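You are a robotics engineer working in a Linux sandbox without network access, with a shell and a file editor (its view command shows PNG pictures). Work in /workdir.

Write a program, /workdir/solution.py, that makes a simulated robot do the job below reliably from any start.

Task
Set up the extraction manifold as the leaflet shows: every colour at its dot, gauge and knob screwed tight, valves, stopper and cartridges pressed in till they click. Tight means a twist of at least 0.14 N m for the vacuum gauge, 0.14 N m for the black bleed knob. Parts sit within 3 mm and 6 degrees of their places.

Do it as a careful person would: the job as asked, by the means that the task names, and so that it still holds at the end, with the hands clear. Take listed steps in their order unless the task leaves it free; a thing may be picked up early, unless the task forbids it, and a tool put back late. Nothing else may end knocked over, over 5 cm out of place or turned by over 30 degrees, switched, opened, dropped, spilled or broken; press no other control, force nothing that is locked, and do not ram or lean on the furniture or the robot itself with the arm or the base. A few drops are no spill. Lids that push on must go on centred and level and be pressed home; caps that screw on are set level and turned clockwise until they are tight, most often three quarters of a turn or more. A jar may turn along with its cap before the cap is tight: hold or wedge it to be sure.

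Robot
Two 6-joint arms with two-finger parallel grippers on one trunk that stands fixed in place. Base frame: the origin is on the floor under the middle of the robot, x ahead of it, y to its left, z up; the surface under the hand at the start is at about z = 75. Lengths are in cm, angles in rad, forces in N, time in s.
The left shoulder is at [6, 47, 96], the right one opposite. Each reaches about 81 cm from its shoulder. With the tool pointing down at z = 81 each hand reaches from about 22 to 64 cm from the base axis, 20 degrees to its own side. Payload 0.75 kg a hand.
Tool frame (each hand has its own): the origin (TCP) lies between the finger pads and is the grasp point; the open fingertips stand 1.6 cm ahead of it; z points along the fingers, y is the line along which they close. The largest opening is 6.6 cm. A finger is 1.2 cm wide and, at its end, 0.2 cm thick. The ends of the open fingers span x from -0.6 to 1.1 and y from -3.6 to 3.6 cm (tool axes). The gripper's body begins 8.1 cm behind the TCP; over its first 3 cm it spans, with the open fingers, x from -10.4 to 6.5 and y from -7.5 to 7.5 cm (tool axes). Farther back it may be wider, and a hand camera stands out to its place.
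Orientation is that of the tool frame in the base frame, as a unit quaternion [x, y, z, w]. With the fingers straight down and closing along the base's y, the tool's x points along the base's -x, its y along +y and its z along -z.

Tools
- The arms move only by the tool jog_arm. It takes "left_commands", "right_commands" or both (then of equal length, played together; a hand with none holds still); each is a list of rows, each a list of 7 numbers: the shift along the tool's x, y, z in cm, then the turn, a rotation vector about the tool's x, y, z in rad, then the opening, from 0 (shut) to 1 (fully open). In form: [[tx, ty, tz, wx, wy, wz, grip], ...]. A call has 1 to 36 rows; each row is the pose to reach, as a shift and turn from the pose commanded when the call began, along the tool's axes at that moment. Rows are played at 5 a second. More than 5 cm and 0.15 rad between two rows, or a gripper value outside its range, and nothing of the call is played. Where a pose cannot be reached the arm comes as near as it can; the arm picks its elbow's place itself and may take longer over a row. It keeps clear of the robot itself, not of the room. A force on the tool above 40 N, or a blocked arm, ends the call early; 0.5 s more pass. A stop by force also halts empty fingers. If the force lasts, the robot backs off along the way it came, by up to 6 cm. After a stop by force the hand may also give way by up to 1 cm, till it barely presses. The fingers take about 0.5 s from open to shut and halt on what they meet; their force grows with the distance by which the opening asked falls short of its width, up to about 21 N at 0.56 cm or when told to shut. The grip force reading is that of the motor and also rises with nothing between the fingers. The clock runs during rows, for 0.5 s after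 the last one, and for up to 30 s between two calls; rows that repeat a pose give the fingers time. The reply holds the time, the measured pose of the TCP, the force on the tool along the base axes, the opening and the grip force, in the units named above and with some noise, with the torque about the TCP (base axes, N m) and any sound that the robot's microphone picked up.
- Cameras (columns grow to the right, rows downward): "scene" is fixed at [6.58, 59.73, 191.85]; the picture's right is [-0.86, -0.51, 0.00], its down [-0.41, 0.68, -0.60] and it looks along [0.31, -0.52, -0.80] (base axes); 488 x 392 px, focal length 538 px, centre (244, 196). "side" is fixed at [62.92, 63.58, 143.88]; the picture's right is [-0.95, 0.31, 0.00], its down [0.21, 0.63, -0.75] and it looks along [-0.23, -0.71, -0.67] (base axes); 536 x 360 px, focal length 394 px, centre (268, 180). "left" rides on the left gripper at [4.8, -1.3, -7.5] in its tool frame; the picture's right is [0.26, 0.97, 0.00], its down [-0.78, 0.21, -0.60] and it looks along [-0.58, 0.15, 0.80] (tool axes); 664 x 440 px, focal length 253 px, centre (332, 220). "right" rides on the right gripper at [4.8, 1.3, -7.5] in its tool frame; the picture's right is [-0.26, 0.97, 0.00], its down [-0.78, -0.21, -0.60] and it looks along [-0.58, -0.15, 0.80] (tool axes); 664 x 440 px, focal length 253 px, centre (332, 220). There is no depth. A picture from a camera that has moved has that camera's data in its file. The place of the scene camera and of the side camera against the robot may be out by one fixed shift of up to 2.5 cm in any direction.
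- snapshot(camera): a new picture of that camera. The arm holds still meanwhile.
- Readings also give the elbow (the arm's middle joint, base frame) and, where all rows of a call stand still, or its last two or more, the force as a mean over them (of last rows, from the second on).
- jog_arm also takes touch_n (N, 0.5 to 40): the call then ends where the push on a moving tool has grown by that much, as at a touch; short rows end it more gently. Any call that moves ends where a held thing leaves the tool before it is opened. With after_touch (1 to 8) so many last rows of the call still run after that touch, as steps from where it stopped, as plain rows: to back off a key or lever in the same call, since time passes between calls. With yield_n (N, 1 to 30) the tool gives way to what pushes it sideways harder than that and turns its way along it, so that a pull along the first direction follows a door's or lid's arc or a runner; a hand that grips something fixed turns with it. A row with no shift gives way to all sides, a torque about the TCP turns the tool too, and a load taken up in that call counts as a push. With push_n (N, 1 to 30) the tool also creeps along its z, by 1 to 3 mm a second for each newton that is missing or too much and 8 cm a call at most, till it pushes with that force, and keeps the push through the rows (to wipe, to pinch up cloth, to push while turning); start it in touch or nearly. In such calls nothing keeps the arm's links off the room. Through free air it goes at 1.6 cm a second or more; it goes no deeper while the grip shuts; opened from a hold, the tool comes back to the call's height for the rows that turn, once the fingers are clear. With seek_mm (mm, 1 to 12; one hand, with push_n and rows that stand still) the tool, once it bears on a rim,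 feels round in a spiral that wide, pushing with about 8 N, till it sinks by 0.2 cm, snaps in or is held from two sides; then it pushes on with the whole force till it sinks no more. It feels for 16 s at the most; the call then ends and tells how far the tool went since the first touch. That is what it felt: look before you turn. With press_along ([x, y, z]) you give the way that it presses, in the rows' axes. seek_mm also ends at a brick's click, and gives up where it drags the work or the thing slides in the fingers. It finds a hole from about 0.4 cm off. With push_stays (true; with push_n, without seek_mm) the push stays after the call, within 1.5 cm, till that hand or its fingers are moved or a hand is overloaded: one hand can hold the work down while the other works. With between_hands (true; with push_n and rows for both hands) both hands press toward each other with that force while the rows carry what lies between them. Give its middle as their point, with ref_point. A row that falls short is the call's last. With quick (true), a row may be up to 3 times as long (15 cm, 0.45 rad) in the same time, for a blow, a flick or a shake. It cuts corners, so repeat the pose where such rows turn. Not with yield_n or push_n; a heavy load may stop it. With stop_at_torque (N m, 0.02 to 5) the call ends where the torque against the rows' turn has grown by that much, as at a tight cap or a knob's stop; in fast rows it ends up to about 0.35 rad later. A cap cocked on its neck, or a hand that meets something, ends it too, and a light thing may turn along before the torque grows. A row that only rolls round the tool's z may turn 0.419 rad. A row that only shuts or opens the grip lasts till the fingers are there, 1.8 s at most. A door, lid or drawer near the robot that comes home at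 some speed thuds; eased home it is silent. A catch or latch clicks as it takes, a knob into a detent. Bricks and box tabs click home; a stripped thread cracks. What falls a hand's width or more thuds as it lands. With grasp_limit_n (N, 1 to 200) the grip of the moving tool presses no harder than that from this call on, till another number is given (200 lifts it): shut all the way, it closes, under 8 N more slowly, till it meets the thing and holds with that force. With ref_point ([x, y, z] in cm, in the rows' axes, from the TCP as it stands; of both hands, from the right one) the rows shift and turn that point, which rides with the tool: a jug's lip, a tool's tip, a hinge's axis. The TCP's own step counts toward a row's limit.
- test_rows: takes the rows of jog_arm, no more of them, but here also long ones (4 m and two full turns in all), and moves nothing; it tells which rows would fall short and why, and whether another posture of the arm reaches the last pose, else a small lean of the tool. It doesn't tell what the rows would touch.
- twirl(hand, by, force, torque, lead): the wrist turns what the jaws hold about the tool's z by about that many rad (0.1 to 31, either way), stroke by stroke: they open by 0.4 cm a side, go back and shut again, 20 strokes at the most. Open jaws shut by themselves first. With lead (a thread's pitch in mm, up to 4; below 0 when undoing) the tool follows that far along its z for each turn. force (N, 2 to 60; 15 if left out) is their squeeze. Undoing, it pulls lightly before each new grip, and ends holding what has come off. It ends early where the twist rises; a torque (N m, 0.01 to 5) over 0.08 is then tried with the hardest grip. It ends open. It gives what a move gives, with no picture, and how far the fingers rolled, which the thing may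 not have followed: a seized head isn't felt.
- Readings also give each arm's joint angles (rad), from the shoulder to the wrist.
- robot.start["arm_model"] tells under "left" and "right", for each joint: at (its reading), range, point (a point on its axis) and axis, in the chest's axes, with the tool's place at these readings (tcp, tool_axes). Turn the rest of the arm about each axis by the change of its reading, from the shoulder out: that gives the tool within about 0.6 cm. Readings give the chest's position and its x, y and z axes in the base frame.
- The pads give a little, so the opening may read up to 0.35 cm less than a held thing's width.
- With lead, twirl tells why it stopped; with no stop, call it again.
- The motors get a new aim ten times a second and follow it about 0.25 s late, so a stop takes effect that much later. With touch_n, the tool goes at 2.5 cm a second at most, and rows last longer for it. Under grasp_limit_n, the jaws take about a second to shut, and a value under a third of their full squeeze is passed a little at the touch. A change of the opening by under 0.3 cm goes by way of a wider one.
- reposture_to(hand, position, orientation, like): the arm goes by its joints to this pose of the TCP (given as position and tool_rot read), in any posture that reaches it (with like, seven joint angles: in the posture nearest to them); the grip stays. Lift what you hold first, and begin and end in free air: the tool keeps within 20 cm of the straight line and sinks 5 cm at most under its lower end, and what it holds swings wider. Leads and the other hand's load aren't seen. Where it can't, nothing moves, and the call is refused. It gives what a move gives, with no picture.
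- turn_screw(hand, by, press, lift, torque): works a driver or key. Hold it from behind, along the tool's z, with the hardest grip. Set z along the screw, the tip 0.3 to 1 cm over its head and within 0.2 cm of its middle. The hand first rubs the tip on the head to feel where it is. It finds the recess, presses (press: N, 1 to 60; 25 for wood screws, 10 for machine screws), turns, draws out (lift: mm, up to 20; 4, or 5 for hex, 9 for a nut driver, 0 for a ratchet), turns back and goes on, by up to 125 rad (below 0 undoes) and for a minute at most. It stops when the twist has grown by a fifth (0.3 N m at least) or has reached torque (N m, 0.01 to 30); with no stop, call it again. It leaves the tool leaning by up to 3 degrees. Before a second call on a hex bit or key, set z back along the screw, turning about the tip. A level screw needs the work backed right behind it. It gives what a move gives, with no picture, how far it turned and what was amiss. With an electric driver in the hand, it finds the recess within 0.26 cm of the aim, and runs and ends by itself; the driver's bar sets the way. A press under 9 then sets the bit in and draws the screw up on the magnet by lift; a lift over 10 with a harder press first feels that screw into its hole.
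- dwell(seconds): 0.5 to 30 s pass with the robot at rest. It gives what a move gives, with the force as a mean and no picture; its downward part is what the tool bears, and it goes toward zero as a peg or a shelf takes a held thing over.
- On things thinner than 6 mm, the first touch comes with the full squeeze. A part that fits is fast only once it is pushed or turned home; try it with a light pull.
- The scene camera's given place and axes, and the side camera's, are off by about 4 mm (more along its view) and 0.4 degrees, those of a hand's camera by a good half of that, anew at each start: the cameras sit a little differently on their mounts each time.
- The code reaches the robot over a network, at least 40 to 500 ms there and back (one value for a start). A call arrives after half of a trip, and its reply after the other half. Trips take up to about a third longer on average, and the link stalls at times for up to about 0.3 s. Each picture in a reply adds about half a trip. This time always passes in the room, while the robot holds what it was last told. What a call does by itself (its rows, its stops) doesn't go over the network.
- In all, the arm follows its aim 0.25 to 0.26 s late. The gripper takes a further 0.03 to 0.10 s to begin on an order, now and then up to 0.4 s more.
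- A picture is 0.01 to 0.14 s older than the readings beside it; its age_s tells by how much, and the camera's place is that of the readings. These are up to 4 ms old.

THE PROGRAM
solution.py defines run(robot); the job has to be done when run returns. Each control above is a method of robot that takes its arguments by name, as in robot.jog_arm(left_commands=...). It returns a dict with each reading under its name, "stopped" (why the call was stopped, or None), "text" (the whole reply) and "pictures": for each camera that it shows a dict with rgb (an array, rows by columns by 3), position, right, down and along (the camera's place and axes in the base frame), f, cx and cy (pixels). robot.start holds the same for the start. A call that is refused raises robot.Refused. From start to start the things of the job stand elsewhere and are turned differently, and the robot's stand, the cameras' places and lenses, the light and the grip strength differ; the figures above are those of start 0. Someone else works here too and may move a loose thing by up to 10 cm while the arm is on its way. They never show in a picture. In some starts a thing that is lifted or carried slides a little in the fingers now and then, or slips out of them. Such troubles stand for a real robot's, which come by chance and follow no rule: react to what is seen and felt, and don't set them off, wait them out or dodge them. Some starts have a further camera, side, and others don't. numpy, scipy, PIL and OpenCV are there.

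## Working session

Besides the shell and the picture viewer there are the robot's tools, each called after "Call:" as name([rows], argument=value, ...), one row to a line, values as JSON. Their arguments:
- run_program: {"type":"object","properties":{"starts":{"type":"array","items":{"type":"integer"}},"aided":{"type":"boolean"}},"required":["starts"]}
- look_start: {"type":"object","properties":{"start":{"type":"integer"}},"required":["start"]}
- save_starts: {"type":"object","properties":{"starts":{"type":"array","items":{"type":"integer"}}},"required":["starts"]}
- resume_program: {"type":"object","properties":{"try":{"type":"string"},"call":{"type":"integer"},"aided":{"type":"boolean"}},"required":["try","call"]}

Start 0 reads:
clock: 0.0
left_position: [35.05, 4.89, 100.55]
left_tool_rot: [0.001, 1.0, 0.005, -0.004]
left_force: [-0.2, 2.0, -0.7]
left_ft_torque: [-0.05, -0.01, 0.01]
left_opening: 6.6
left_grip_force: 0.1
left_joint angles: [0.967, 0.586, 0.0, 0.888, 0.002, 1.679, 0.965]
left_elbow: [18.3, 29.19, 117.71]
right_position: [35.12, -27.31, 106.06]
right_tool_rot: [-0.001, 1.0, -0.003, -0.004]
right_force: [0.2, 0.4, 0.3]
right_ft_torque: [-0.01, -0.05, -0.03]
right_opening: 6.6
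right_grip_force: 0.3
right_joint angles: [0.593, -0.019, 0.0, 1.593, 0.0, 1.58, 0.592]
right_elbow: [10.41, -44.01, 126.09]
chest position: [-0.0, -0.0, 96.01]
chest axes: [[1.0, 0.0, 0.0], [0.0, 1.0, 0.0], [0.0, 0.0, 1.0]]
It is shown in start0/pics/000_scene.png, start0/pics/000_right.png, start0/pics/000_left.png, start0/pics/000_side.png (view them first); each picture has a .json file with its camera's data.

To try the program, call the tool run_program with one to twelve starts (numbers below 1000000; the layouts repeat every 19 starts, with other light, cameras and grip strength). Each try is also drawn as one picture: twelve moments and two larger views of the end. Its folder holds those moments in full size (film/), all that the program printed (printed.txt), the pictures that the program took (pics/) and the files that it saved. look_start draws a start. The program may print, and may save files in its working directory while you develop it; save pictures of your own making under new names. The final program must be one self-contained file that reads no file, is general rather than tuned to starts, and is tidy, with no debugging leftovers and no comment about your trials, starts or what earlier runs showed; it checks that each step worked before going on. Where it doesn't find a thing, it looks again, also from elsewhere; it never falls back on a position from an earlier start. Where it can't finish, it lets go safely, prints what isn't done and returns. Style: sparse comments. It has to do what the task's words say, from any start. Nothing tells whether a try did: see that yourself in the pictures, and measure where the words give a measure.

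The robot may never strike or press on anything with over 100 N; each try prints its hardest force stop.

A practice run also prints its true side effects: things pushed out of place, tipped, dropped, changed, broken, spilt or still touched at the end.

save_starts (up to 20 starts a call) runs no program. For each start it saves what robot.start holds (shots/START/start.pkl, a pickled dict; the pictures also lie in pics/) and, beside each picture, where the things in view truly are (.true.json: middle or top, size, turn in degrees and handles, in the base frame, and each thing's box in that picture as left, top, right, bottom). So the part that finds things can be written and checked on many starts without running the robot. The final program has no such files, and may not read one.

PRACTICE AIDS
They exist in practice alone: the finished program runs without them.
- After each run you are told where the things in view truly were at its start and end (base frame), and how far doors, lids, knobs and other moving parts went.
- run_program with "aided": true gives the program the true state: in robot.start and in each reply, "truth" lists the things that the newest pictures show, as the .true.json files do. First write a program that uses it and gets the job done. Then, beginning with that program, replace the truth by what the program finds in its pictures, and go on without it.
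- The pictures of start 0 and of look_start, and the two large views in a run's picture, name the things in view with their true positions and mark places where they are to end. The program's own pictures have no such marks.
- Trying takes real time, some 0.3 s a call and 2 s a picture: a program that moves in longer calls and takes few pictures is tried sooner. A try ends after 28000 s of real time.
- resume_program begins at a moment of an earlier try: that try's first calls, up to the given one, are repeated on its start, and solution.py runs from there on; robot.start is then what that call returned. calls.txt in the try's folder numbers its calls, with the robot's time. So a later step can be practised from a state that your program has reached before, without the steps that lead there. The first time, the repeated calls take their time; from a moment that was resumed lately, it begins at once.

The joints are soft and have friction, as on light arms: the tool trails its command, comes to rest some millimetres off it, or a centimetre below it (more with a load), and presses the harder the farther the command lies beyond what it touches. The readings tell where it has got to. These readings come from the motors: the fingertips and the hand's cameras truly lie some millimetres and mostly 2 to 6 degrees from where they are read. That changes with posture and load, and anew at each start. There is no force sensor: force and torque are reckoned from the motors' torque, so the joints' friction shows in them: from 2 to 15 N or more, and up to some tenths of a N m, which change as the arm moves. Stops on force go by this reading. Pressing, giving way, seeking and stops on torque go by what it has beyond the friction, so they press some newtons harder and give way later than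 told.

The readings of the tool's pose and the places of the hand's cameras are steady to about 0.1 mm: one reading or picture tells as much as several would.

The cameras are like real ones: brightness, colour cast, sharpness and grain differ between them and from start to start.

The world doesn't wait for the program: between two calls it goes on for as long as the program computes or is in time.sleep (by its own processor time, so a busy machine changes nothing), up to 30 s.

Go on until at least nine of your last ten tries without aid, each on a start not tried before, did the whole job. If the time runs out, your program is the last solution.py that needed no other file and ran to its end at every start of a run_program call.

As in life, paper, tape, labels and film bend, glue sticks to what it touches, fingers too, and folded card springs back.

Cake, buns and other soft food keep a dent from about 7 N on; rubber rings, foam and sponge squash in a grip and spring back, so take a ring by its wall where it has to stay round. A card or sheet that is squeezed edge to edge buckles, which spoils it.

```bash
cd /workdir; ls -laR . | head -50; nproc; free -g; python3 -c "import sys; print(sys.version)"; pip list 2>/dev/null
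```

```text
.:
total 16
drwxr-xr-x  4 agent agent 4096 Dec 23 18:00 .
drwxr-xr-x 22 root  root  4096 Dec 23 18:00 ..
drwxr-xr-x  2 agent agent 4096 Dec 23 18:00 pics
drwxr-xr-x  3 agent agent 4096 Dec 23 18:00 start0

./pics:
total 8
drwxr-xr-x 2 agent agent 4096 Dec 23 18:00 .
drwxr-xr-x 4 agent agent 4096 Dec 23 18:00 ..

./start0:
total 12
drwxr-xr-x 3 agent agent 4096 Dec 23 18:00 .
drwxr-xr-x 4 agent agent 4096 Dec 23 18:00 ..
drwxr-xr-x 2 agent agent 4096 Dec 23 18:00 pics

./start0/pics:
total 1604
drwxr-xr-x 2 agent agent   4096 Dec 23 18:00 .
drwxr-xr-x 3 agent agent   4096 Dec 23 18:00 ..
-rw-r--r-- 1 agent agent    194 Jan  1  1970 000_left.json
-rw-r--r-- 1 agent agent 478759 Jan  1  1970 000_left.png
-rw-r--r-- 1 agent agent    198 Jan  1  1970 000_right.json
-rw-r--r-- 1 agent agent 453222 Jan  1  1970 000_right.png
-rw-r--r-- 1 agent agent    192 Jan  1  1970 000_scene.json
-rw-r--r-- 1 agent agent 341037 Jan  1  1970 000_scene.png
-rw-r--r-- 1 agent agent    196 Jan  1  1970 000_side.json
-rw-r--r-- 1 agent agent 338257 Jan  1  1970 000_side.png
2
               total        used        free      shared  buff/cache   available
Mem:               3           0           3           0           0           3
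Swap:              0           0           0
3.13.15 (main, Aug  5 2026, 12:25:43) [GCC 15.3.0]
```

View /workdir/start0/pics/000_scene.png

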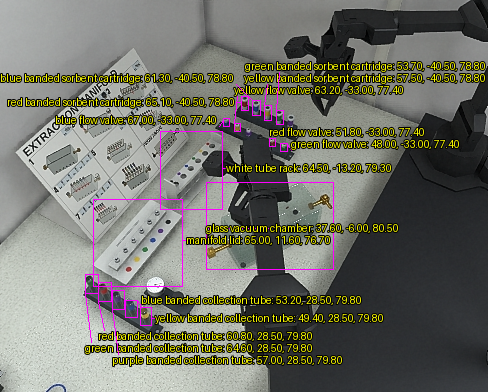

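View /workdir/start0/pics/000_right.png

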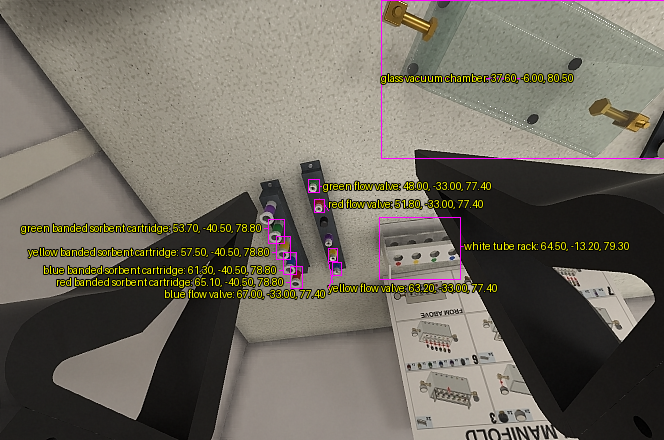

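View /workdir/start0/pics/000_left.png

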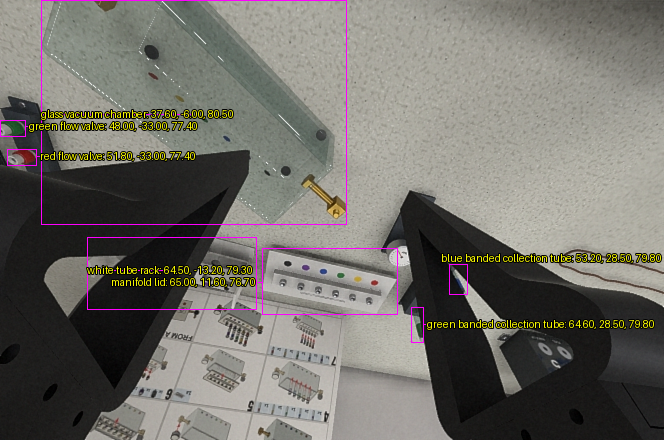

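View /workdir/start0/pics/000_side.png

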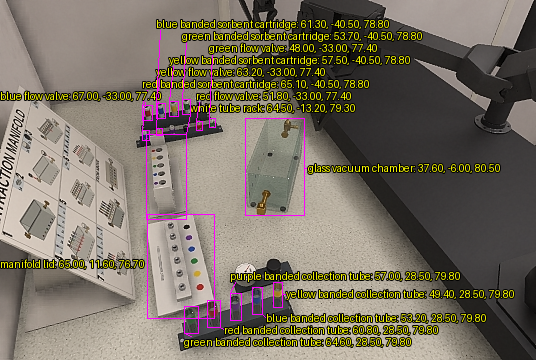

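Call:
save_starts(starts=[0,1,2,3,4,5,6,7,8,9,10,11,12,13,14,15,16,17,18])

```text
shots/0: start.pkl, pics/000_scene.true.json, pics/000_right.true.json, pics/000_left.true.json, pics/000_side.true.json
shots/1: start.pkl, pics/000_scene.true.json, pics/000_right.true.json, pics/000_left.true.json, pics/000_side.true.json
shots/2: start.pkl, pics/000_scene.true.json, pics/000_right.true.json, pics/000_left.true.json, pics/000_side.true.json
shots/3: start.pkl, pics/000_scene.true.json, pics/000_right.true.json, pics/000_left.true.json, pics/000_side.true.json
shots/4: start.pkl, pics/000_scene.true.json, pics/000_right.true.json, pics/000_left.true.json, pics/000_side.true.json
shots/5: start.pkl, pics/000_scene.true.json, pics/000_right.true.json, pics/000_left.true.json, pics/000_side.true.json
shots/6: start.pkl, pics/000_scene.true.json, pics/000_right.true.json, pics/000_left.true.json, pics/000_side.true.json
shots/7: start.pkl, pics/000_scene.true.json, pics/000_right.true.json, pics/000_left.true.json, pics/000_side.true.json
shots/8: start.pkl, pics/000_scene.true.json, pics/000_right.true.json, pics/000_left.true.json, pics/000_side.true.json
shots/9: start.pkl, pics/000_scene.true.json, pics/000_right.true.json, pics/000_left.true.json, pics/000_side.true.json
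shots/10: start.pkl, pics/000_scene.true.json, pics/000_right.true.json, pics/000_left.true.json, pics/000_side.true.json
shots/11: start.pkl, pics/000_scene.true.json, pics/000_right.true.json, pics/000_left.true.json, pics/000_side.true.json
shots/12: start.pkl, pics/000_scene.true.json, pics/000_right.true.json, pics/000_left.true.json, pics/000_side.true.json
shots/13: start.pkl, pics/000_scene.true.json, pics/000_right.true.json, pics/000_left.true.json, pics/000_side.true.json
shots/14: start.pkl, pics/000_scene.true.json, pics/000_right.true.json, pics/000_left.true.json, pics/000_side.true.json
shots/15: start.pkl, pics/000_scene.true.json, pics/000_right.true.json, pics/000_left.true.json, pics/000_side.true.json
shots/16: start.pkl, pics/000_scene.true.json, pics/000_right.true.json, pics/000_left.true.json, pics/000_side.true.json
shots/17: start.pkl, pics/000_scene.true.json, pics/000_right.true.json, pics/000_left.true.json, pics/000_side.true.json
shots/18: start.pkl, pics/000_scene.true.json, pics/000_right.true.json, pics/000_left.true.json, pics/000_side.true.json
```

```bash
cd /workdir; ls -la shots/0 shots/0/pics; for c in scene right left side; do echo == $c; cat shots/0/pics/000_$c.true.json; echo; done; python3 -c "
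import pickle
s=pickle.load(open('shots/0/start.pkl','rb'))
for k,v in s.items():
    if k=='pictures':
        for c,p in v.items(): print(c,{a:(b if a!='rgb' else b.shape) for a,b in p.items()})
    else: print(k,':',v)
"
```

```text
shots/0:
total 2856
drwxr-xr-x  3 agent agent    4096 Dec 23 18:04 .
drwxr-xr-x 21 agent agent    4096 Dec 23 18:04 ..
drwxr-xr-x  2 agent agent    4096 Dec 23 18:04 pics
-rw-r--r--  1 agent agent 2910742 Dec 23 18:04 start.pkl

shots/0/pics:
total 1528
drwxr-xr-x 2 agent agent   4096 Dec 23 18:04 .
drwxr-xr-x 3 agent agent   4096 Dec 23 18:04 ..
-rw-r--r-- 1 agent agent    194 Jan  1  1970 000_left.json
-rw-r--r-- 1 agent agent 477496 Jan  1  1970 000_left.png
-rw-r--r-- 1 agent agent   2550 Jan  1  1970 000_left.true.json
-rw-r--r-- 1 agent agent    198 Jan  1  1970 000_right.json
-rw-r--r-- 1 agent agent 427251 Jan  1  1970 000_right.png
-rw-r--r-- 1 agent agent   2645 Jan  1  1970 000_right.true.json
-rw-r--r-- 1 agent agent    192 Jan  1  1970 000_scene.json
-rw-r--r-- 1 agent agent 311192 Jan  1  1970 000_scene.png
-rw-r--r-- 1 agent agent   2816 Jan  1  1970 000_scene.true.json
-rw-r--r-- 1 agent agent    196 Jan  1  1970 000_side.json
-rw-r--r-- 1 agent agent 301853 Jan  1  1970 000_side.png
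-rw-r--r-- 1 agent agent   2820 Jan  1  1970 000_side.true.json
== scene
{"time_s": 0.0, "things": [{"name": "glass vacuum chamber", "centre": [37.6, -6.0, 80.5], "size": [34.0, 9.8, 11.0], "yaw": 60.0, "tilt": 0, "foot_top_z": [75.0, 86.0], "box": [206, 182, 333, 269]}, {"name": "white tube rack", "centre": [64.5, -13.2, 79.3], "size": [21.0, 8.2, 8.6], "yaw": 87.0, "tilt": 0, "foot_top_z": [75.0, 83.6], "box": [160, 131, 222, 209]}, {"name": "manifold lid", "centre": [65.0, 11.6, 76.7], "size": [23.2, 10.4, 3.5], "yaw": -91.0, "tilt": 0, "foot_top_z": [75.0, 78.5], "box": [93, 199, 182, 286]}, {"name": "red banded collection tube", "centre": [60.8, 28.5, 79.8], "size": [1.6, 1.5, 8.8], "yaw": -90.0, "tilt": 0, "foot_top_z": [75.4, 84.2], "box": [98, 282, 111, 301]}, {"name": "yellow banded collection tube", "centre": [49.4, 28.5, 79.8], "size": [1.6, 1.5, 8.8], "yaw": -90.0, "tilt": 0, "foot_top_z": [75.4, 84.2], "box": [140, 307, 151, 325]}, {"name": "green banded collection tube", "centre": [64.6, 28.5, 79.8], "size": [1.6, 1.5, 8.8], "yaw": -90.0, "tilt": 0, "foot_top_z": [75.4, 84.2], "box": [85, 274, 98, 293]}, {"name": "blue banded collection tube", "centre": [53.2, 28.5, 79.8], "size": [1.6, 1.5, 8.8], "yaw": -90.0, "tilt": 0, "foot_top_z": [75.4, 84.2], "box": [125, 300, 137, 317]}, {"name": "purple banded collection tube", "centre": [57.0, 28.5, 79.8], "size": [1.6, 1.5, 8.8], "yaw": -90.0, "tilt": 0, "foot_top_z": [75.4, 84.2], "box": [112, 290, 124, 309]}, {"name": "red flow valve", "centre": [51.8, -33.0, 77.4], "size": [1.6, 1.6, 3.2], "yaw": -90.0, "tilt": 0, "foot_top_z": [75.8, 79.0], "box": [269, 138, 275, 146]}, {"name": "red banded sorbent cartridge", "centre": [65.1, -40.5, 78.8], "size": [2.1, 2.0, 6.8], "yaw": -90.0, "tilt": 0, "foot_top_z": [75.4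, 82.1], "box": [241, 96, 248, 110]}, {"name": "yellow flow valve", "centre": [63.2, -33.0, 77.4], "size": [1.6, 1.6, 3.2], "yaw": -90.0, "tilt": 0, "foot_top_z": [75.8, 79.0], "box": [234, 123, 240, 131]}, {"name": "yellow banded sorbent cartridge", "centre": [57.5, -40.5, 78.8], "size": [2.1, 2.0, 6.8], "yaw": -90.0, "tilt": 0, "foot_top_z": [75.4, 82.1], "box": [264, 105, 271, 120]}, {"name": "green flow valve", "centre": [48.0, -33.0, 77.4], "size": [1.6, 1.6, 3.2], "yaw": -90.0, "tilt": 0, "foot_top_z": [75.8, 79.0], "box": [280, 143, 287, 151]}, {"name": "green banded sorbent cartridge", "centre": [53.7, -40.5, 78.8], "size": [2.1, 2.0, 6.8], "yaw": -90.0, "tilt": 0, "foot_top_z": [75.4, 82.1], "box": [276, 110, 283, 124]}, {"name": "blue flow valve", "centre": [67.0, -33.0, 77.4], "size": [1.6, 1.6, 3.2], "yaw": -90.0, "tilt": 0, "foot_top_z": [75.8, 79.0], "box": [223, 118, 229, 126]}, {"name": "blue banded sorbent cartridge", "centre": [61.3, -40.5, 78.8], "size": [2.1, 2.0, 6.8], "yaw": -90.0, "tilt": 0, "foot_top_z": [75.4, 82.1], "box": [252, 100, 260, 115]}]}
== right
{"time_s": 0.0, "things": [{"name": "glass vacuum chamber", "centre": [37.6, -6.0, 80.5], "size": [34.0, 9.8, 11.0], "yaw": 60.0, "tilt": 0, "foot_top_z": [75.0, 86.0], "box": [381, 0, 664, 158]}, {"name": "white tube rack", "centre": [64.5, -13.2, 79.3], "size": [21.0, 8.2, 8.6], "yaw": 87.0, "tilt": 0, "foot_top_z": [75.0, 83.6], "box": [379, 217, 460, 279]}, {"name": "manifold lid", "centre": [65.0, 11.6, 76.7], "size": [23.2, 10.4, 3.5], "yaw": -91.0, "tilt": 0, "foot_top_z": [75.0, 78.5]}, {"name": "red banded collection tube", "centre": [60.8, 28.5, 79.8], "size": [1.6, 1.5, 8.8], "yaw": -90.0, "tilt": 0, "foot_top_z": [75.4, 84.2]}, {"name": "yellow banded collection tube", "centre": [49.4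, 28.5, 79.8], "size": [1.6, 1.5, 8.8], "yaw": -90.0, "tilt": 0, "foot_top_z": [75.4, 84.2]}, {"name": "green banded collection tube", "centre": [64.6, 28.5, 79.8], "size": [1.6, 1.5, 8.8], "yaw": -90.0, "tilt": 0, "foot_top_z": [75.4, 84.2]}, {"name": "blue banded collection tube", "centre": [53.2, 28.5, 79.8], "size": [1.6, 1.5, 8.8], "yaw": -90.0, "tilt": 0, "foot_top_z": [75.4, 84.2]}, {"name": "purple banded collection tube", "centre": [57.0, 28.5, 79.8], "size": [1.6, 1.5, 8.8], "yaw": -90.0, "tilt": 0, "foot_top_z": [75.4, 84.2]}, {"name": "red flow valve", "centre": [51.8, -33.0, 77.4], "size": [1.6, 1.6, 3.2], "yaw": -90.0, "tilt": 0, "foot_top_z": [75.8, 79.0], "box": [314, 199, 324, 212]}, {"name": "red banded sorbent cartridge", "centre": [65.1, -40.5, 78.8], "size": [2.1, 2.0, 6.8], "yaw": -90.0, "tilt": 0, "foot_top_z": [75.4, 82.1], "box": [290, 266, 302, 288]}, {"name": "yellow flow valve", "centre": [63.2, -33.0, 77.4], "size": [1.6, 1.6, 3.2], "yaw": -90.0, "tilt": 0, "foot_top_z": [75.8, 79.0], "box": [328, 248, 337, 261]}, {"name": "yellow banded sorbent cartridge", "centre": [57.5, -40.5, 78.8], "size": [2.1, 2.0, 6.8], "yaw": -90.0, "tilt": 0, "foot_top_z": [75.4, 82.1], "box": [276, 236, 290, 259]}, {"name": "green flow valve", "centre": [48.0, -33.0, 77.4], "size": [1.6, 1.6, 3.2], "yaw": -90.0, "tilt": 0, "foot_top_z": [75.8, 79.0], "box": [308, 179, 319, 192]}, {"name": "green banded sorbent cartridge", "centre": [53.7, -40.5, 78.8], "size": [2.1, 2.0, 6.8], "yaw": -90.0, "tilt": 0, "foot_top_z": [75.4, 82.1], "box": [268, 219, 284, 243]}, {"name": "blue flow valve", "centre": [67.0, -33.0, 77.4], "size": [1.6, 1.6, 3.2], "yaw": -90.0, "tilt": 0, "foot_top_z": [75.8, 79.0], "box": [332, 262, 341, 275]}, {"name": "blue banded sorbent cartridge",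 "centre": [61.3, -40.5, 78.8], "size": [2.1, 2.0, 6.8], "yaw": -90.0, "tilt": 0, "foot_top_z": [75.4, 82.1], "box": [283, 252, 296, 274]}]}
== left
{"time_s": 0.0, "things": [{"name": "glass vacuum chamber", "centre": [37.6, -6.0, 80.5], "size": [34.0, 9.8, 11.0], "yaw": 60.0, "tilt": 0, "foot_top_z": [75.0, 86.0], "box": [41, 0, 346, 224]}, {"name": "white tube rack", "centre": [64.5, -13.2, 79.3], "size": [21.0, 8.2, 8.6], "yaw": 87.0, "tilt": 0, "foot_top_z": [75.0, 83.6], "box": [87, 237, 256, 309]}, {"name": "manifold lid", "centre": [65.0, 11.6, 76.7], "size": [23.2, 10.4, 3.5], "yaw": -91.0, "tilt": 0, "foot_top_z": [75.0, 78.5], "box": [262, 248, 397, 314]}, {"name": "red banded collection tube", "centre": [60.8, 28.5, 79.8], "size": [1.6, 1.5, 8.8], "yaw": -90.0, "tilt": 0, "foot_top_z": [75.4, 84.2]}, {"name": "yellow banded collection tube", "centre": [49.4, 28.5, 79.8], "size": [1.6, 1.5, 8.8], "yaw": -90.0, "tilt": 0, "foot_top_z": [75.4, 84.2]}, {"name": "green banded collection tube", "centre": [64.6, 28.5, 79.8], "size": [1.6, 1.5, 8.8], "yaw": -90.0, "tilt": 0, "foot_top_z": [75.4, 84.2], "box": [411, 307, 423, 342]}, {"name": "blue banded collection tube", "centre": [53.2, 28.5, 79.8], "size": [1.6, 1.5, 8.8], "yaw": -90.0, "tilt": 0, "foot_top_z": [75.4, 84.2], "box": [449, 264, 467, 294]}, {"name": "purple banded collection tube", "centre": [57.0, 28.5, 79.8], "size": [1.6, 1.5, 8.8], "yaw": -90.0, "tilt": 0, "foot_top_z": [75.4, 84.2]}, {"name": "red flow valve", "centre": [51.8, -33.0, 77.4], "size": [1.6, 1.6, 3.2], "yaw": -90.0, "tilt": 0, "foot_top_z": [75.8, 79.0], "box": [7, 149, 36, 165]}, {"name": "red banded sorbent cartridge", "centre": [65.1, -40.5, 78.8], "size": [2.1, 2.0, 6.8], "yaw": -90.0, "tilt": 0, "foot_top_z": [75.4, 82.1]}, {"name":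 "yellow flow valve", "centre": [63.2, -33.0, 77.4], "size": [1.6, 1.6, 3.2], "yaw": -90.0, "tilt": 0, "foot_top_z": [75.8, 79.0]}, {"name": "yellow banded sorbent cartridge", "centre": [57.5, -40.5, 78.8], "size": [2.1, 2.0, 6.8], "yaw": -90.0, "tilt": 0, "foot_top_z": [75.4, 82.1]}, {"name": "green flow valve", "centre": [48.0, -33.0, 77.4], "size": [1.6, 1.6, 3.2], "yaw": -90.0, "tilt": 0, "foot_top_z": [75.8, 79.0], "box": [0, 120, 25, 136]}, {"name": "green banded sorbent cartridge", "centre": [53.7, -40.5, 78.8], "size": [2.1, 2.0, 6.8], "yaw": -90.0, "tilt": 0, "foot_top_z": [75.4, 82.1]}, {"name": "blue flow valve", "centre": [67.0, -33.0, 77.4], "size": [1.6, 1.6, 3.2], "yaw": -90.0, "tilt": 0, "foot_top_z": [75.8, 79.0]}, {"name": "blue banded sorbent cartridge", "centre": [61.3, -40.5, 78.8], "size": [2.1, 2.0, 6.8], "yaw": -90.0, "tilt": 0, "foot_top_z": [75.4, 82.1]}]}
== side
{"time_s": 0.0, "things": [{"name": "glass vacuum chamber", "centre": [37.6, -6.0, 80.5], "size": [34.0, 9.8, 11.0], "yaw": 60.0, "tilt": 0, "foot_top_z": [75.0, 86.0], "box": [245, 118, 304, 215]}, {"name": "white tube rack", "centre": [64.5, -13.2, 79.3], "size": [21.0, 8.2, 8.6], "yaw": 87.0, "tilt": 0, "foot_top_z": [75.0, 83.6], "box": [146, 134, 186, 219]}, {"name": "manifold lid", "centre": [65.0, 11.6, 76.7], "size": [23.2, 10.4, 3.5], "yaw": -91.0, "tilt": 0, "foot_top_z": [75.0, 78.5], "box": [147, 214, 214, 318]}, {"name": "red banded collection tube", "centre": [60.8, 28.5, 79.8], "size": [1.6, 1.5, 8.8], "yaw": -90.0, "tilt": 0, "foot_top_z": [75.4, 84.2], "box": [207, 300, 220, 327]}, {"name": "yellow banded collection tube", "centre": [49.4, 28.5, 79.8], "size": [1.6, 1.5, 8.8], "yaw": -90.0, "tilt": 0, "foot_top_z": [75.4, 84.2], "box": [273, 282, 282, 307]}, {"name": "green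 banded collection tube", "centre": [64.6, 28.5, 79.8], "size": [1.6, 1.5, 8.8], "yaw": -90.0, "tilt": 0, "foot_top_z": [75.4, 84.2], "box": [184, 306, 198, 333]}, {"name": "blue banded collection tube", "centre": [53.2, 28.5, 79.8], "size": [1.6, 1.5, 8.8], "yaw": -90.0, "tilt": 0, "foot_top_z": [75.4, 84.2], "box": [252, 287, 262, 314]}, {"name": "purple banded collection tube", "centre": [57.0, 28.5, 79.8], "size": [1.6, 1.5, 8.8], "yaw": -90.0, "tilt": 0, "foot_top_z": [75.4, 84.2], "box": [230, 293, 241, 320]}, {"name": "red flow valve", "centre": [51.8, -33.0, 77.4], "size": [1.6, 1.6, 3.2], "yaw": -90.0, "tilt": 0, "foot_top_z": [75.8, 79.0], "box": [196, 121, 202, 130]}, {"name": "red banded sorbent cartridge", "centre": [65.1, -40.5, 78.8], "size": [2.1, 2.0, 6.8], "yaw": -90.0, "tilt": 0, "foot_top_z": [75.4, 82.1], "box": [142, 105, 152, 120]}, {"name": "yellow flow valve", "centre": [63.2, -33.0, 77.4], "size": [1.6, 1.6, 3.2], "yaw": -90.0, "tilt": 0, "foot_top_z": [75.8, 79.0], "box": [156, 128, 162, 135]}, {"name": "yellow banded sorbent cartridge", "centre": [57.5, -40.5, 78.8], "size": [2.1, 2.0, 6.8], "yaw": -90.0, "tilt": 0, "foot_top_z": [75.4, 82.1], "box": [169, 101, 178, 116]}, {"name": "green flow valve", "centre": [48.0, -33.0, 77.4], "size": [1.6, 1.6, 3.2], "yaw": -90.0, "tilt": 0, "foot_top_z": [75.8, 79.0], "box": [209, 118, 215, 127]}, {"name": "green banded sorbent cartridge", "centre": [53.7, -40.5, 78.8], "size": [2.1, 2.0, 6.8], "yaw": -90.0, "tilt": 0, "foot_top_z": [75.4, 82.1], "box": [182, 99, 190, 114]}, {"name": "blue flow valve", "centre": [67.0, -33.0, 77.4], "size": [1.6, 1.6, 3.2], "yaw": -90.0, "tilt": 0, "foot_top_z": [75.8, 79.0], "box": [142, 130, 149, 140]}, {"name": "blue banded sorbent cartridge", "centre": [61.3, -40.5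, 78.8], "size": [2.1, 2.0, 6.8], "yaw": -90.0, "tilt": 0, "foot_top_z": [75.4, 82.1], "box": [156, 103, 165, 118]}]}
stopped : None
text : clock: 0.0
left_position: [35.05, 4.89, 100.55]
left_tool_rot: [0.001, 1.0, 0.005, -0.004]
left_force: [-0.2, 2.0, -0.7]
left_ft_torque: [-0.05, -0.01, 0.01]
left_opening: 6.6
left_grip_force: 0.1
left_joint angles: [0.967, 0.586, 0.0, 0.888, 0.002, 1.679, 0.965]
left_elbow: [18.3, 29.19, 117.71]
right_position: [35.12, -27.31, 106.06]
right_tool_rot: [-0.001, 1.0, -0.003, -0.004]
right_force: [0.2, 0.4, 0.3]
right_ft_torque: [-0.01, -0.05, -0.03]
right_opening: 6.6
right_grip_force: 0.3
right_joint angles: [0.593, -0.019, 0.0, 1.593, 0.0, 1.58, 0.592]
right_elbow: [10.41, -44.01, 126.09]
chest position: [-0.0, -0.0, 96.01]
chest axes: [[1.0, 0.0, 0.0], [0.0, 1.0, 0.0], [0.0, 0.0, 1.0]]
clock : 0.0
left_position : [35.05, 4.89, 100.55]
left_tool_rot : [0.001, 1.0, 0.005, -0.004]
left_force : [-0.2, 2.0, -0.7]
left_ft_torque : [-0.05, -0.01, 0.01]
left_opening : 6.6
left_grip_force : 0.1
left_joint angles : [0.967, 0.586, 0.0, 0.888, 0.002, 1.679, 0.965]
left_elbow : [18.3, 29.19, 117.71]
right_position : [35.12, -27.31, 106.06]
right_tool_rot : [-0.001, 1.0, -0.003, -0.004]
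right_force : [0.2, 0.4, 0.3]
right_ft_torque : [-0.01, -0.05, -0.03]
right_opening : 6.6
right_grip_force : 0.3
right_joint angles : [0.593, -0.019, 0.0, 1.593, 0.0, 1.58, 0.592]
right_elbow : [10.41, -44.01, 126.09]
chest position : [-0.0, -0.0, 96.01]
chest axes : [[1.0, 0.0, 0.0], [0.0, 1.0, 0.0], [0.0, 0.0, 1.0]]
scene {'position': array([  6.58,  59.73, 191.85]), 'right': array([-0.8592, -0.5116,  0.    ]), 'down': array([-0.4077,  0.6848, -0.604 ]), 'along': array([ 0.309, -0.519, -0.797]), 'f': 538.5, 'cx': 244.0, 'cy': 196.0, 'age_s': 0.021, 'rgb': (392, 488, 3)}
right {'position': array([ 30.38, -26.05, 113.56]), 'right': array([ 0.2543,  0.9671, -0.0082]), 'down': array([ 0.7807, -0.2003,  0.5918]), 'along': array([ 0.5707, -0.1569, -0.806 ]), 'f': 252.6, 'cx': 332.0, 'cy': 220.0, 'age_s': 0.038, 'rgb': (440, 664, 3)}
left {'position': array([ 30.27,   3.51, 108.13]), 'right': array([-0.2545,  0.967 ,  0.0112]), 'down': array([0.7806, 0.1986, 0.5926]), 'along': array([ 0.5708,  0.1596, -0.8054]), 'f': 252.6, 'cx': 332.0, 'cy': 220.0, 'age_s': 0.033, 'rgb': (440, 664, 3)}
side {'position': array([ 62.92,  63.58, 143.88]), 'right': array([-0.9493,  0.3144,  0.    ]), 'down': array([ 0.2097,  0.6331, -0.7451]), 'along': array([-0.2342, -0.7073, -0.6669]), 'f': 393.8, 'cx': 268.0, 'cy': 180.0, 'age_s': 0.038, 'rgb': (360, 536, 3)}
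arm_model : {'left': {'at': [0.96691, 0.58713, 0.0, 0.88872, 0.0014, 1.67936, 0.96429], 'range': [[-3.05433, 3.05433], [-1.81514, 1.22173], [0.0, 0.0], [0.03491, 3.10669], [-3.05433, 3.05433], [-1.8326, 2.19911], [-3.05433, 3.05433]], 'point': [[6.0, 47.0, -4.81], [6.0, 47.0, 0.0], [6.0, 47.0, 0.0], [18.25, 29.24, 21.68], [29.56, 12.85, 23.58], [35.21, 4.66, 24.52], [35.12, 4.77, 14.05]], 'axis': [[0.0, 0.0, -1.0], [0.8231, 0.5679, 0.0], [0.0, 0.0, 0.0], [0.8231, 0.5679, 0.0], [-0.5653, 0.8194, -0.0948], [0.8232, 0.5678, -0.0013], [0.0088, -0.0104, 0.9999]], 'slides': [False, False, False, False, False, False, False], 'tcp': [35.04, 4.87, 4.55], 'tool_axes': [[-1.0, 0.0019, 0.0081], [0.0019, 0.9999, 0.0104], [-0.0081, 0.0104, -0.9999]]}, 'right': {'at': [0.59394, -0.0199, 0.0, 1.59331, 0.00087, 1.57882, 0.59167], 'range': [[-3.05433, 3.05433], [-1.81514, 1.22173], [0.0, 0.0], [0.03491, 3.10669], [-3.05433, 3.05433], [-1.8326, 2.19911], [-3.05433, 3.05433]], 'point': [[6.0, -47.0, -4.8], [6.0, -47.0, 0.0], [6.0, -47.0, 0.0], [10.44, -44.0, 30.11], [27.01, -32.81, 30.06], [35.3, -27.21, 30.04], [35.2, -27.27, 19.56]], 'axis': [[0.0, 0.0, 1.0], [-0.5597, 0.8287, 0.0], [0.0, 0.0, 0.0], [-0.5597, 0.8287, 0.0], [0.8287, 0.5597, -0.0026], [-0.5597, 0.8287, 0.0008], [-0.0092, -0.0053, -0.9999]], 'slides': [False, False, False, False, False, False, False], 'tcp': [35.12, -27.32, 10.06], 'tool_axes': [[-1.0, -0.0015, 0.0084], [-0.0016, 1.0, -0.0052], [-0.0084, -0.0053, -1.0]]}}
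```

```bash
cd /workdir; mkdir -p tmp; python3 -c "
from PIL import Image
for c in ['scene','side','left','right']:
    im=Image.open(f'shots/0/pics/000_{c}.png'); im.resize((im.width*3,im.height*3),Image.LANCZOS).save(f'tmp/s0_{c}.png')
"
```

```text
(no output)
```

View /workdir/tmp/s0_scene.png

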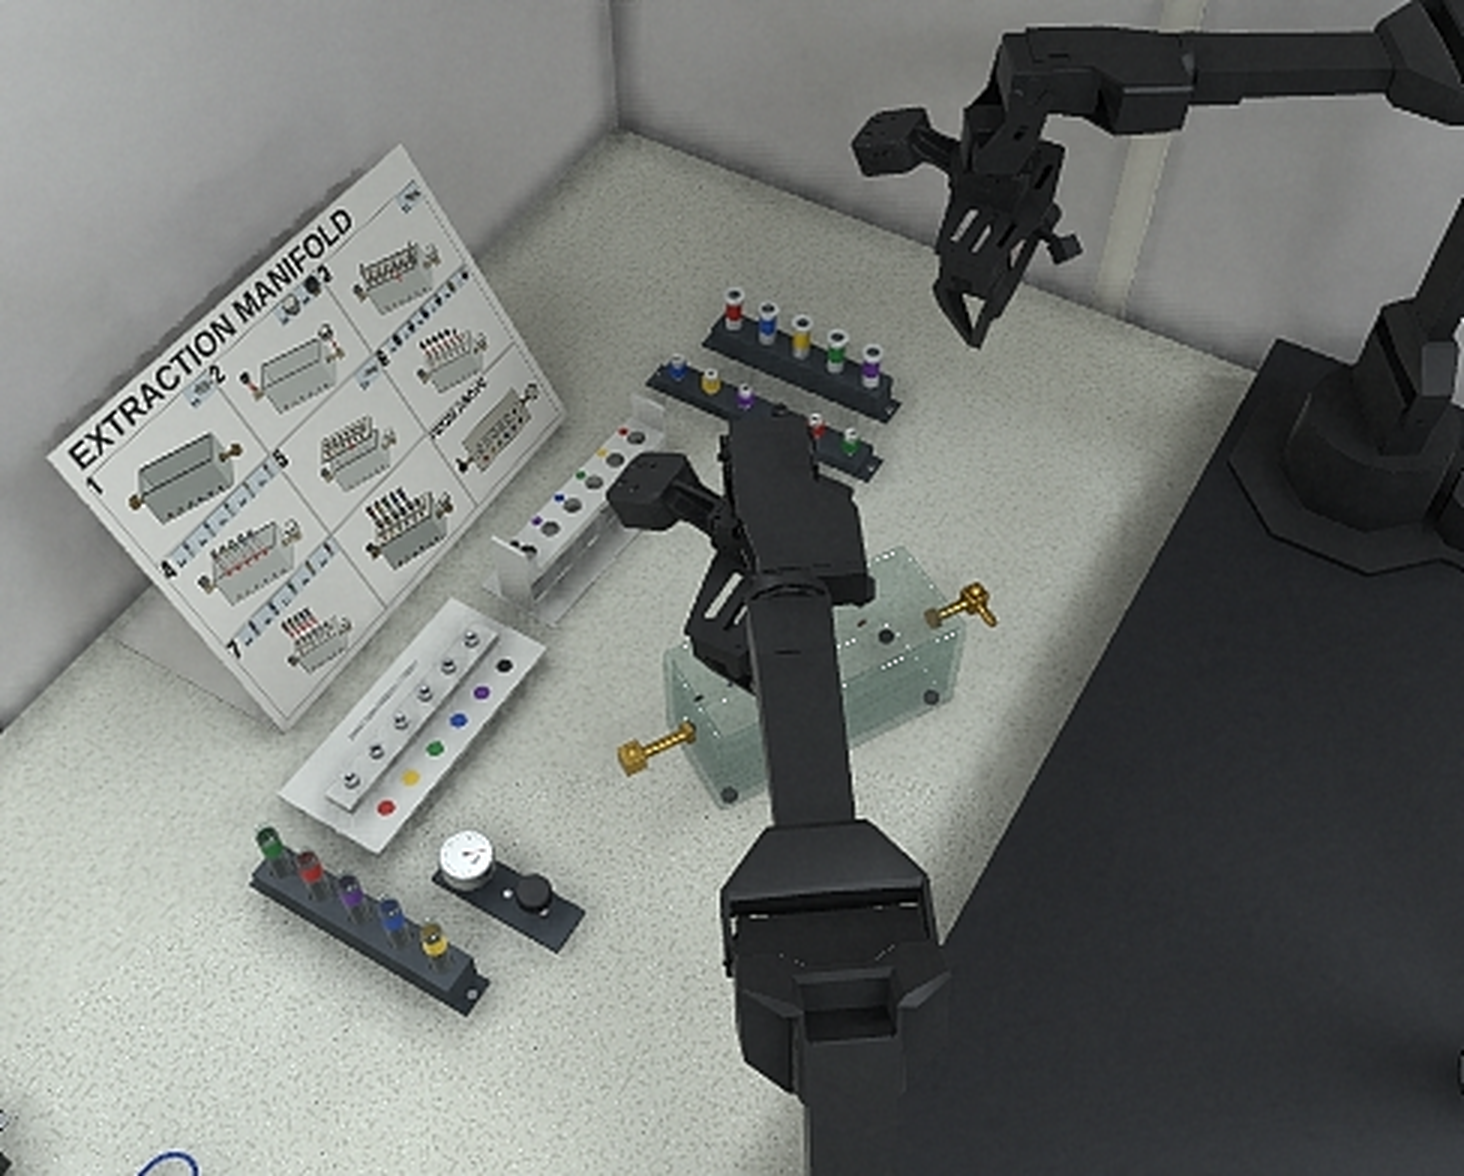

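View /workdir/tmp/s0_side.png

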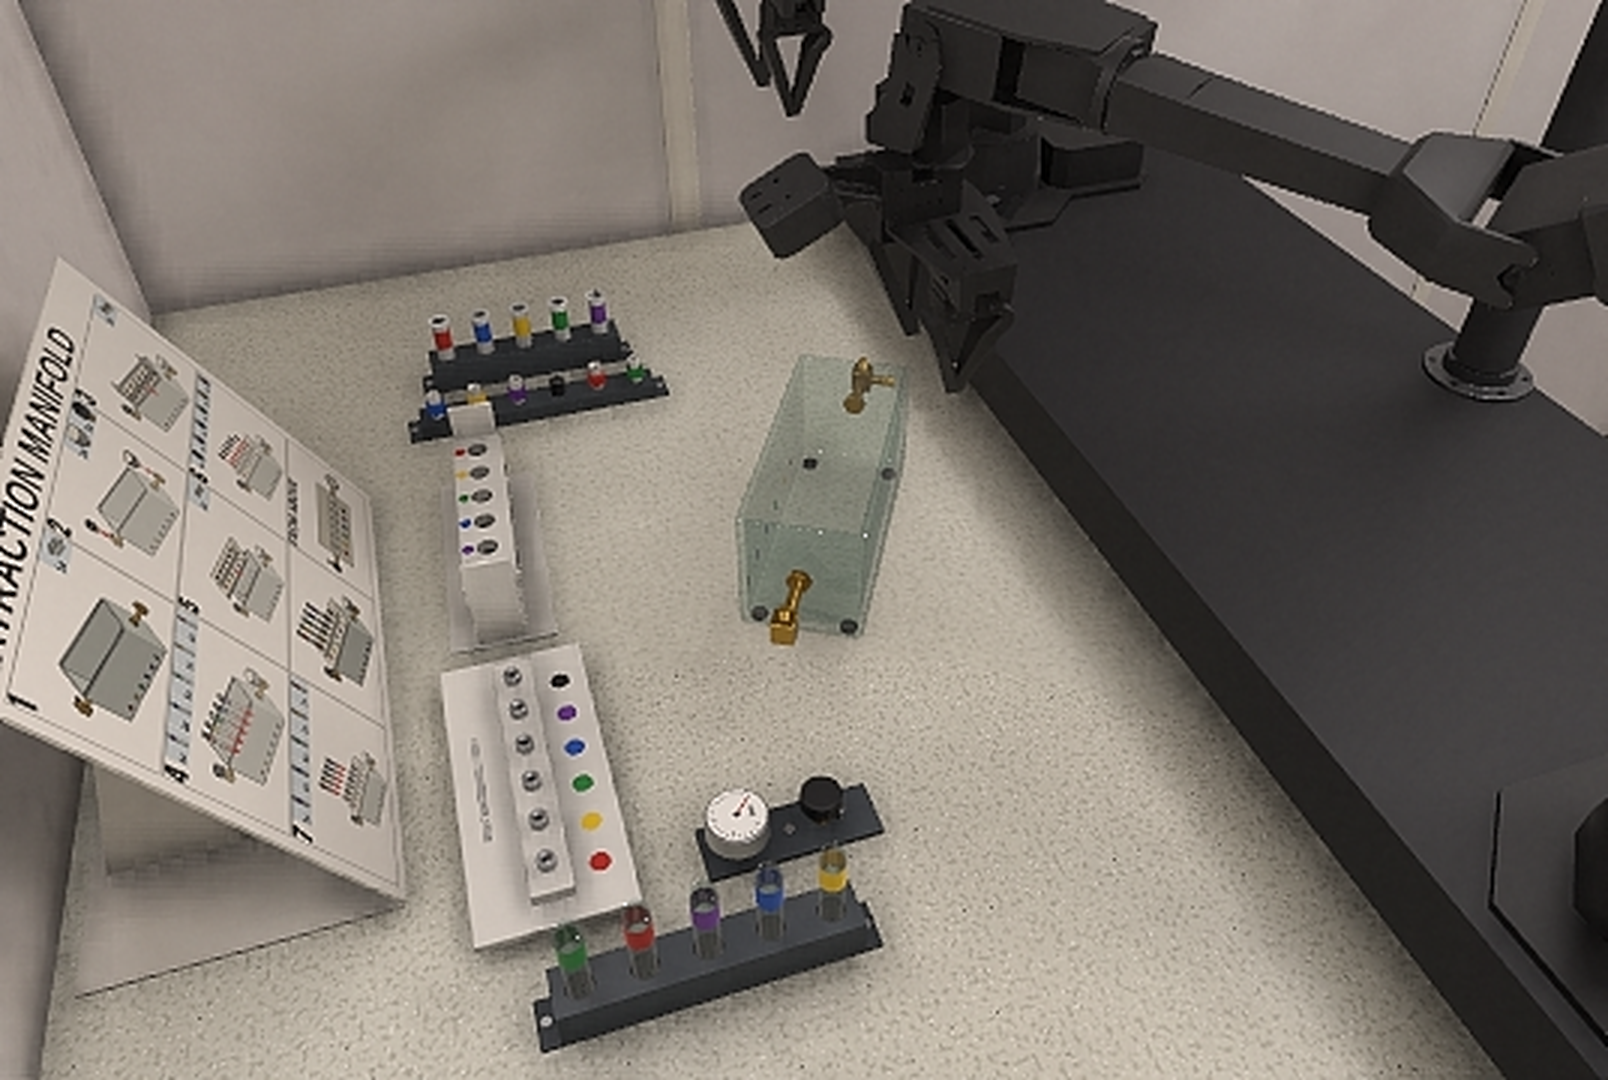

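```bash
cd /workdir; python3 -c "
from PIL import Image
import json,pickle,os
for i in range(19):
    s=pickle.load(open(f'shots/{i}/start.pkl','rb'))
    t=json.load(open(f'shots/{i}/pics/000_scene.true.json'))['things']
    print(i,list(s['pictures']),s['pictures']['scene']['position'],s['pictures']['scene']['rgb'].shape,s['pictures']['scene']['f'],s['pictures']['left']['rgb'].shape,s['pictures']['left']['f'],s['left_position'],s['right_position'],s['chest position'], s['arm_model']['left']['point'][1])
    print('    ',[(x['name'].split()[-1],x['centre'],x['yaw']) for x in t[:3]], len(t))
ims=[Image.open(f'shots/{i}/pics/000_scene.png') for i in range(19)]
for k in range(2):
    M=Image.new('RGB',(490*4,394*3))
    for j,im in enumerate(ims[k*12:(k+1)*12]): M.paste(im,(490*(j%4),394*(j//4)))
    M.save(f'tmp/m{k}.png')
"
```

```text
0 ['scene', 'right', 'left', 'side'] [  6.58  59.73 191.85] (392, 488, 3) 538.5 (440, 664, 3) 252.6 [35.05, 4.89, 100.55] [35.12, -27.31, 106.06] [-0.0, -0.0, 96.01] [6.0, 47.0, 0.0]
     [('chamber', [37.6, -6.0, 80.5], 60.0), ('rack', [64.5, -13.2, 79.3], 87.0), ('lid', [65.0, 11.6, 76.7], -91.0)] 16
1 ['scene', 'right', 'left', 'side'] [ 68.    59.4  146.82] (392, 488, 3) 400.5 (440, 664, 3) 252.6 [34.73, 7.03, 100.49] [32.05, -26.83, 109.25] [0.0, 0.0, 96.02] [6.0, 47.0, 0.0]
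     [('chamber', [40.4, -10.5, 80.5], 118.0), ('rack', [63.6, -17.9, 79.3], -75.0), ('lid', [64.2, 8.8, 76.7], -92.0)] 16
2 ['scene', 'right', 'left', 'side'] [ 18.52  31.05 162.53] (392, 488, 3) 460.8 (440, 664, 3) 252.6 [35.34, 1.83, 100.36] [33.1, -31.86, 104.79] [-0.01, 0.01, 96.01] [6.0, 47.0, 0.0]
     [('chamber', [41.7, -18.2, 80.5], -111.0), ('rack', [66.6, -23.7, 79.3], -91.0), ('lid', [63.0, 1.2, 76.7], -95.0)] 16
3 ['scene', 'right', 'left', 'side'] [ 12.19  59.75 196.46] (392, 488, 3) 538.5 (440, 664, 3) 252.6 [28.72, 4.12, 104.96] [31.31, -16.6, 107.31] [-0.01, 0.01, 95.99] [6.0, 47.0, 0.0]
     [('chamber', [33.2, -2.9, 80.5], -50.0), ('rack', [60.3, -18.1, 79.3], -95.0), ('lid', [64.4, 9.4, 76.7], -90.0)] 16
4 ['scene', 'right', 'left', 'side'] [ 16.61 -48.03 163.39] (392, 488, 3) 447.8 (440, 664, 3) 252.6 [34.03, 9.94, 100.58] [36.31, -20.74, 100.69] [-0.0, 0.01, 96.01] [6.0, 47.0, 0.0]
     [('chamber', [45.9, -11.0, 80.5], 107.0), ('rack', [66.4, -15.2, 79.3], -89.0), ('lid', [64.4, 9.1, 76.7], -94.0)] 16
5 ['scene', 'right', 'left', 'side'] [ 61.63  47.49 151.55] (392, 488, 3) 379.7 (440, 664, 3) 252.6 [35.34, 2.9, 103.4] [30.05, -33.83, 113.84] [0.02, 0.01, 96.0] [6.0, 47.0, 0.0]
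     [('chamber', [42.0, -15.3, 80.5], 62.0), ('rack', [63.4, -28.7, 79.3], -83.0), ('lid', [63.5, -0.7, 76.7], -90.0)] 16
6 ['scene', 'right', 'left', 'side'] [-26.8   53.48 178.49] (392, 488, 3) 538.5 (440, 664, 3) 252.6 [34.95, 5.81, 100.5] [39.53, -47.02, 103.63] [-0.0, -0.01, 96.0] [6.0, 47.0, 0.0]
     [('chamber', [35.1, -14.7, 80.5], 8.0), ('rack', [60.6, -15.5, 79.3], -103.0), ('lid', [47.3, 4.6, 76.7], 176.0)] 16
7 ['scene', 'right', 'left', 'side'] [ 77.2   68.81 175.89] (392, 488, 3) 538.5 (440, 664, 3) 252.6 [28.93, 2.74, 107.36] [44.23, -36.27, 104.8] [0.0, 0.01, 96.0] [6.0, 47.0, 0.0]
     [('chamber', [42.3, -11.9, 80.5], -97.0), ('rack', [60.3, -27.7, 79.3], 54.0), ('lid', [64.2, 2.0, 76.7], -91.0)] 16
8 ['scene', 'right', 'left', 'side'] [-30.04  70.66 154.61] (392, 488, 3) 538.5 (440, 664, 3) 252.6 [35.15, 4.5, 100.49] [36.82, -32.19, 105.96] [-0.0, -0.01, 96.01] [6.0, 47.0, 0.0]
     [('chamber', [39.3, -13.7, 80.5], 57.0), ('rack', [63.5, -15.4, 79.3], -94.0), ('lid', [63.1, 12.0, 76.7], -88.0)] 16
9 ['scene', 'right', 'left', 'side'] [ 64.03  41.6  164.52] (392, 488, 3) 388.0 (440, 664, 3) 252.6 [35.22, 3.94, 103.59] [41.3, -30.51, 107.03] [0.0, 0.0, 95.99] [6.0, 47.0, 0.0]
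     [('chamber', [44.5, -9.2, 80.5], -94.0), ('rack', [58.5, -14.9, 79.3], -94.0), ('lid', [63.8, 13.7, 76.7], -87.0)] 16
10 ['scene', 'right', 'left', 'side'] [ 66.06  51.33 145.93] (392, 488, 3) 427.6 (440, 664, 3) 252.6 [35.34, 2.56, 100.38] [33.13, -25.47, 111.64] [-0.01, -0.0, 96.01] [6.0, 47.0, 0.0]
     [('chamber', [38.2, -8.6, 80.5], 29.0), ('rack', [42.7, -31.1, 79.3], -168.0), ('lid', [64.3, 2.8, 76.7], -86.0)] 16
11 ['scene', 'right', 'left', 'side'] [-24.43  57.79 178.18] (392, 488, 3) 538.5 (440, 664, 3) 252.6 [34.14, 9.43, 100.54] [35.35, -28.69, 108.67] [0.0, -0.01, 95.99] [6.0, 47.0, 0.0]
     [('chamber', [34.2, -9.6, 80.5], -82.0), ('rack', [56.0, -14.6, 79.3], -71.0), ('lid', [64.8, 12.8, 76.7], -89.0)] 16
12 ['scene', 'right', 'left', 'side'] [ 65.89  49.68 157.64] (392, 488, 3) 399.3 (440, 664, 3) 252.6 [34.36, 8.62, 100.5] [36.73, -20.08, 104.72] [-0.0, 0.0, 96.01] [6.0, 47.0, 0.0]
     [('chamber', [43.1, -8.8, 80.5], -130.0), ('rack', [65.6, -14.9, 79.3], -86.0), ('lid', [65.0, 11.0, 76.7], -90.0)] 16
13 ['scene', 'right', 'left', 'side'] [ 59.57  56.47 155.54] (392, 488, 3) 386.4 (440, 664, 3) 252.6 [28.74, 4.05, 105.96] [36.89, -34.17, 112.63] [-0.0, -0.01, 96.02] [6.0, 47.0, 0.0]
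     [('chamber', [31.7, -22.2, 80.5], -89.0), ('rack', [54.9, -14.0, 79.3], -92.0), ('lid', [64.3, 12.4, 76.7], -96.0)] 16
14 ['scene', 'right', 'left', 'side'] [  4.12  65.   183.55] (392, 488, 3) 538.5 (440, 664, 3) 252.6 [27.87, 8.21, 105.9] [29.51, -19.56, 112.44] [0.0, 0.0, 95.99] [6.0, 47.0, 0.0]
     [('chamber', [44.2, -5.1, 80.5], 97.0), ('rack', [61.8, -16.8, 79.3], 104.0), ('lid', [63.3, 9.7, 76.7], -89.0)] 16
15 ['scene', 'right', 'left', 'side'] [ 67.33  73.44 179.8 ] (392, 488, 3) 538.5 (440, 664, 3) 252.6 [34.62, 7.34, 100.49] [34.88, -27.54, 104.36] [0.02, 0.01, 96.0] [6.0, 47.0, 0.0]
     [('chamber', [40.8, -8.2, 80.5], -86.0), ('rack', [56.8, -23.9, 79.3], -90.0), ('lid', [64.8, 5.6, 76.7], -90.0)] 16
16 ['scene', 'right', 'left', 'side'] [ 22.79  40.87 161.91] (392, 488, 3) 398.3 (440, 664, 3) 252.6 [28.28, 6.54, 105.51] [34.64, -23.46, 108.96] [-0.01, -0.0, 96.01] [6.0, 47.0, 0.0]
     [('chamber', [47.0, -6.7, 80.5], -92.0), ('rack', [65.8, -18.1, 79.3], -76.0), ('lid', [64.0, 8.0, 76.7], -96.0)] 16
17 ['scene', 'right', 'left', 'side'] [ -0.34 -48.91 172.85] (392, 488, 3) 483.6 (440, 664, 3) 252.6 [39.54, 60.95, 102.64] [31.76, -35.28, 103.32] [0.0, 0.02, 96.0] [6.0, 47.0, 0.0]
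     [('chamber', [42.0, -13.0, 80.5], -99.0), ('rack', [58.4, -26.7, 79.3], 74.0), ('lid', [62.8, 2.5, 76.7], -94.0)] 16
18 ['scene', 'right', 'left', 'side'] [ 11.94  33.2  165.16] (392, 488, 3) 483.8 (440, 664, 3) 252.6 [34.36, 8.65, 100.59] [35.44, -22.29, 108.09] [0.01, -0.01, 96.01] [6.0, 47.0, 0.0]
     [('chamber', [41.0, -8.3, 80.5], 83.0), ('rack', [61.4, -14.0, 79.3], 89.0), ('lid', [64.0, 13.5, 76.7], -89.0)] 16
```

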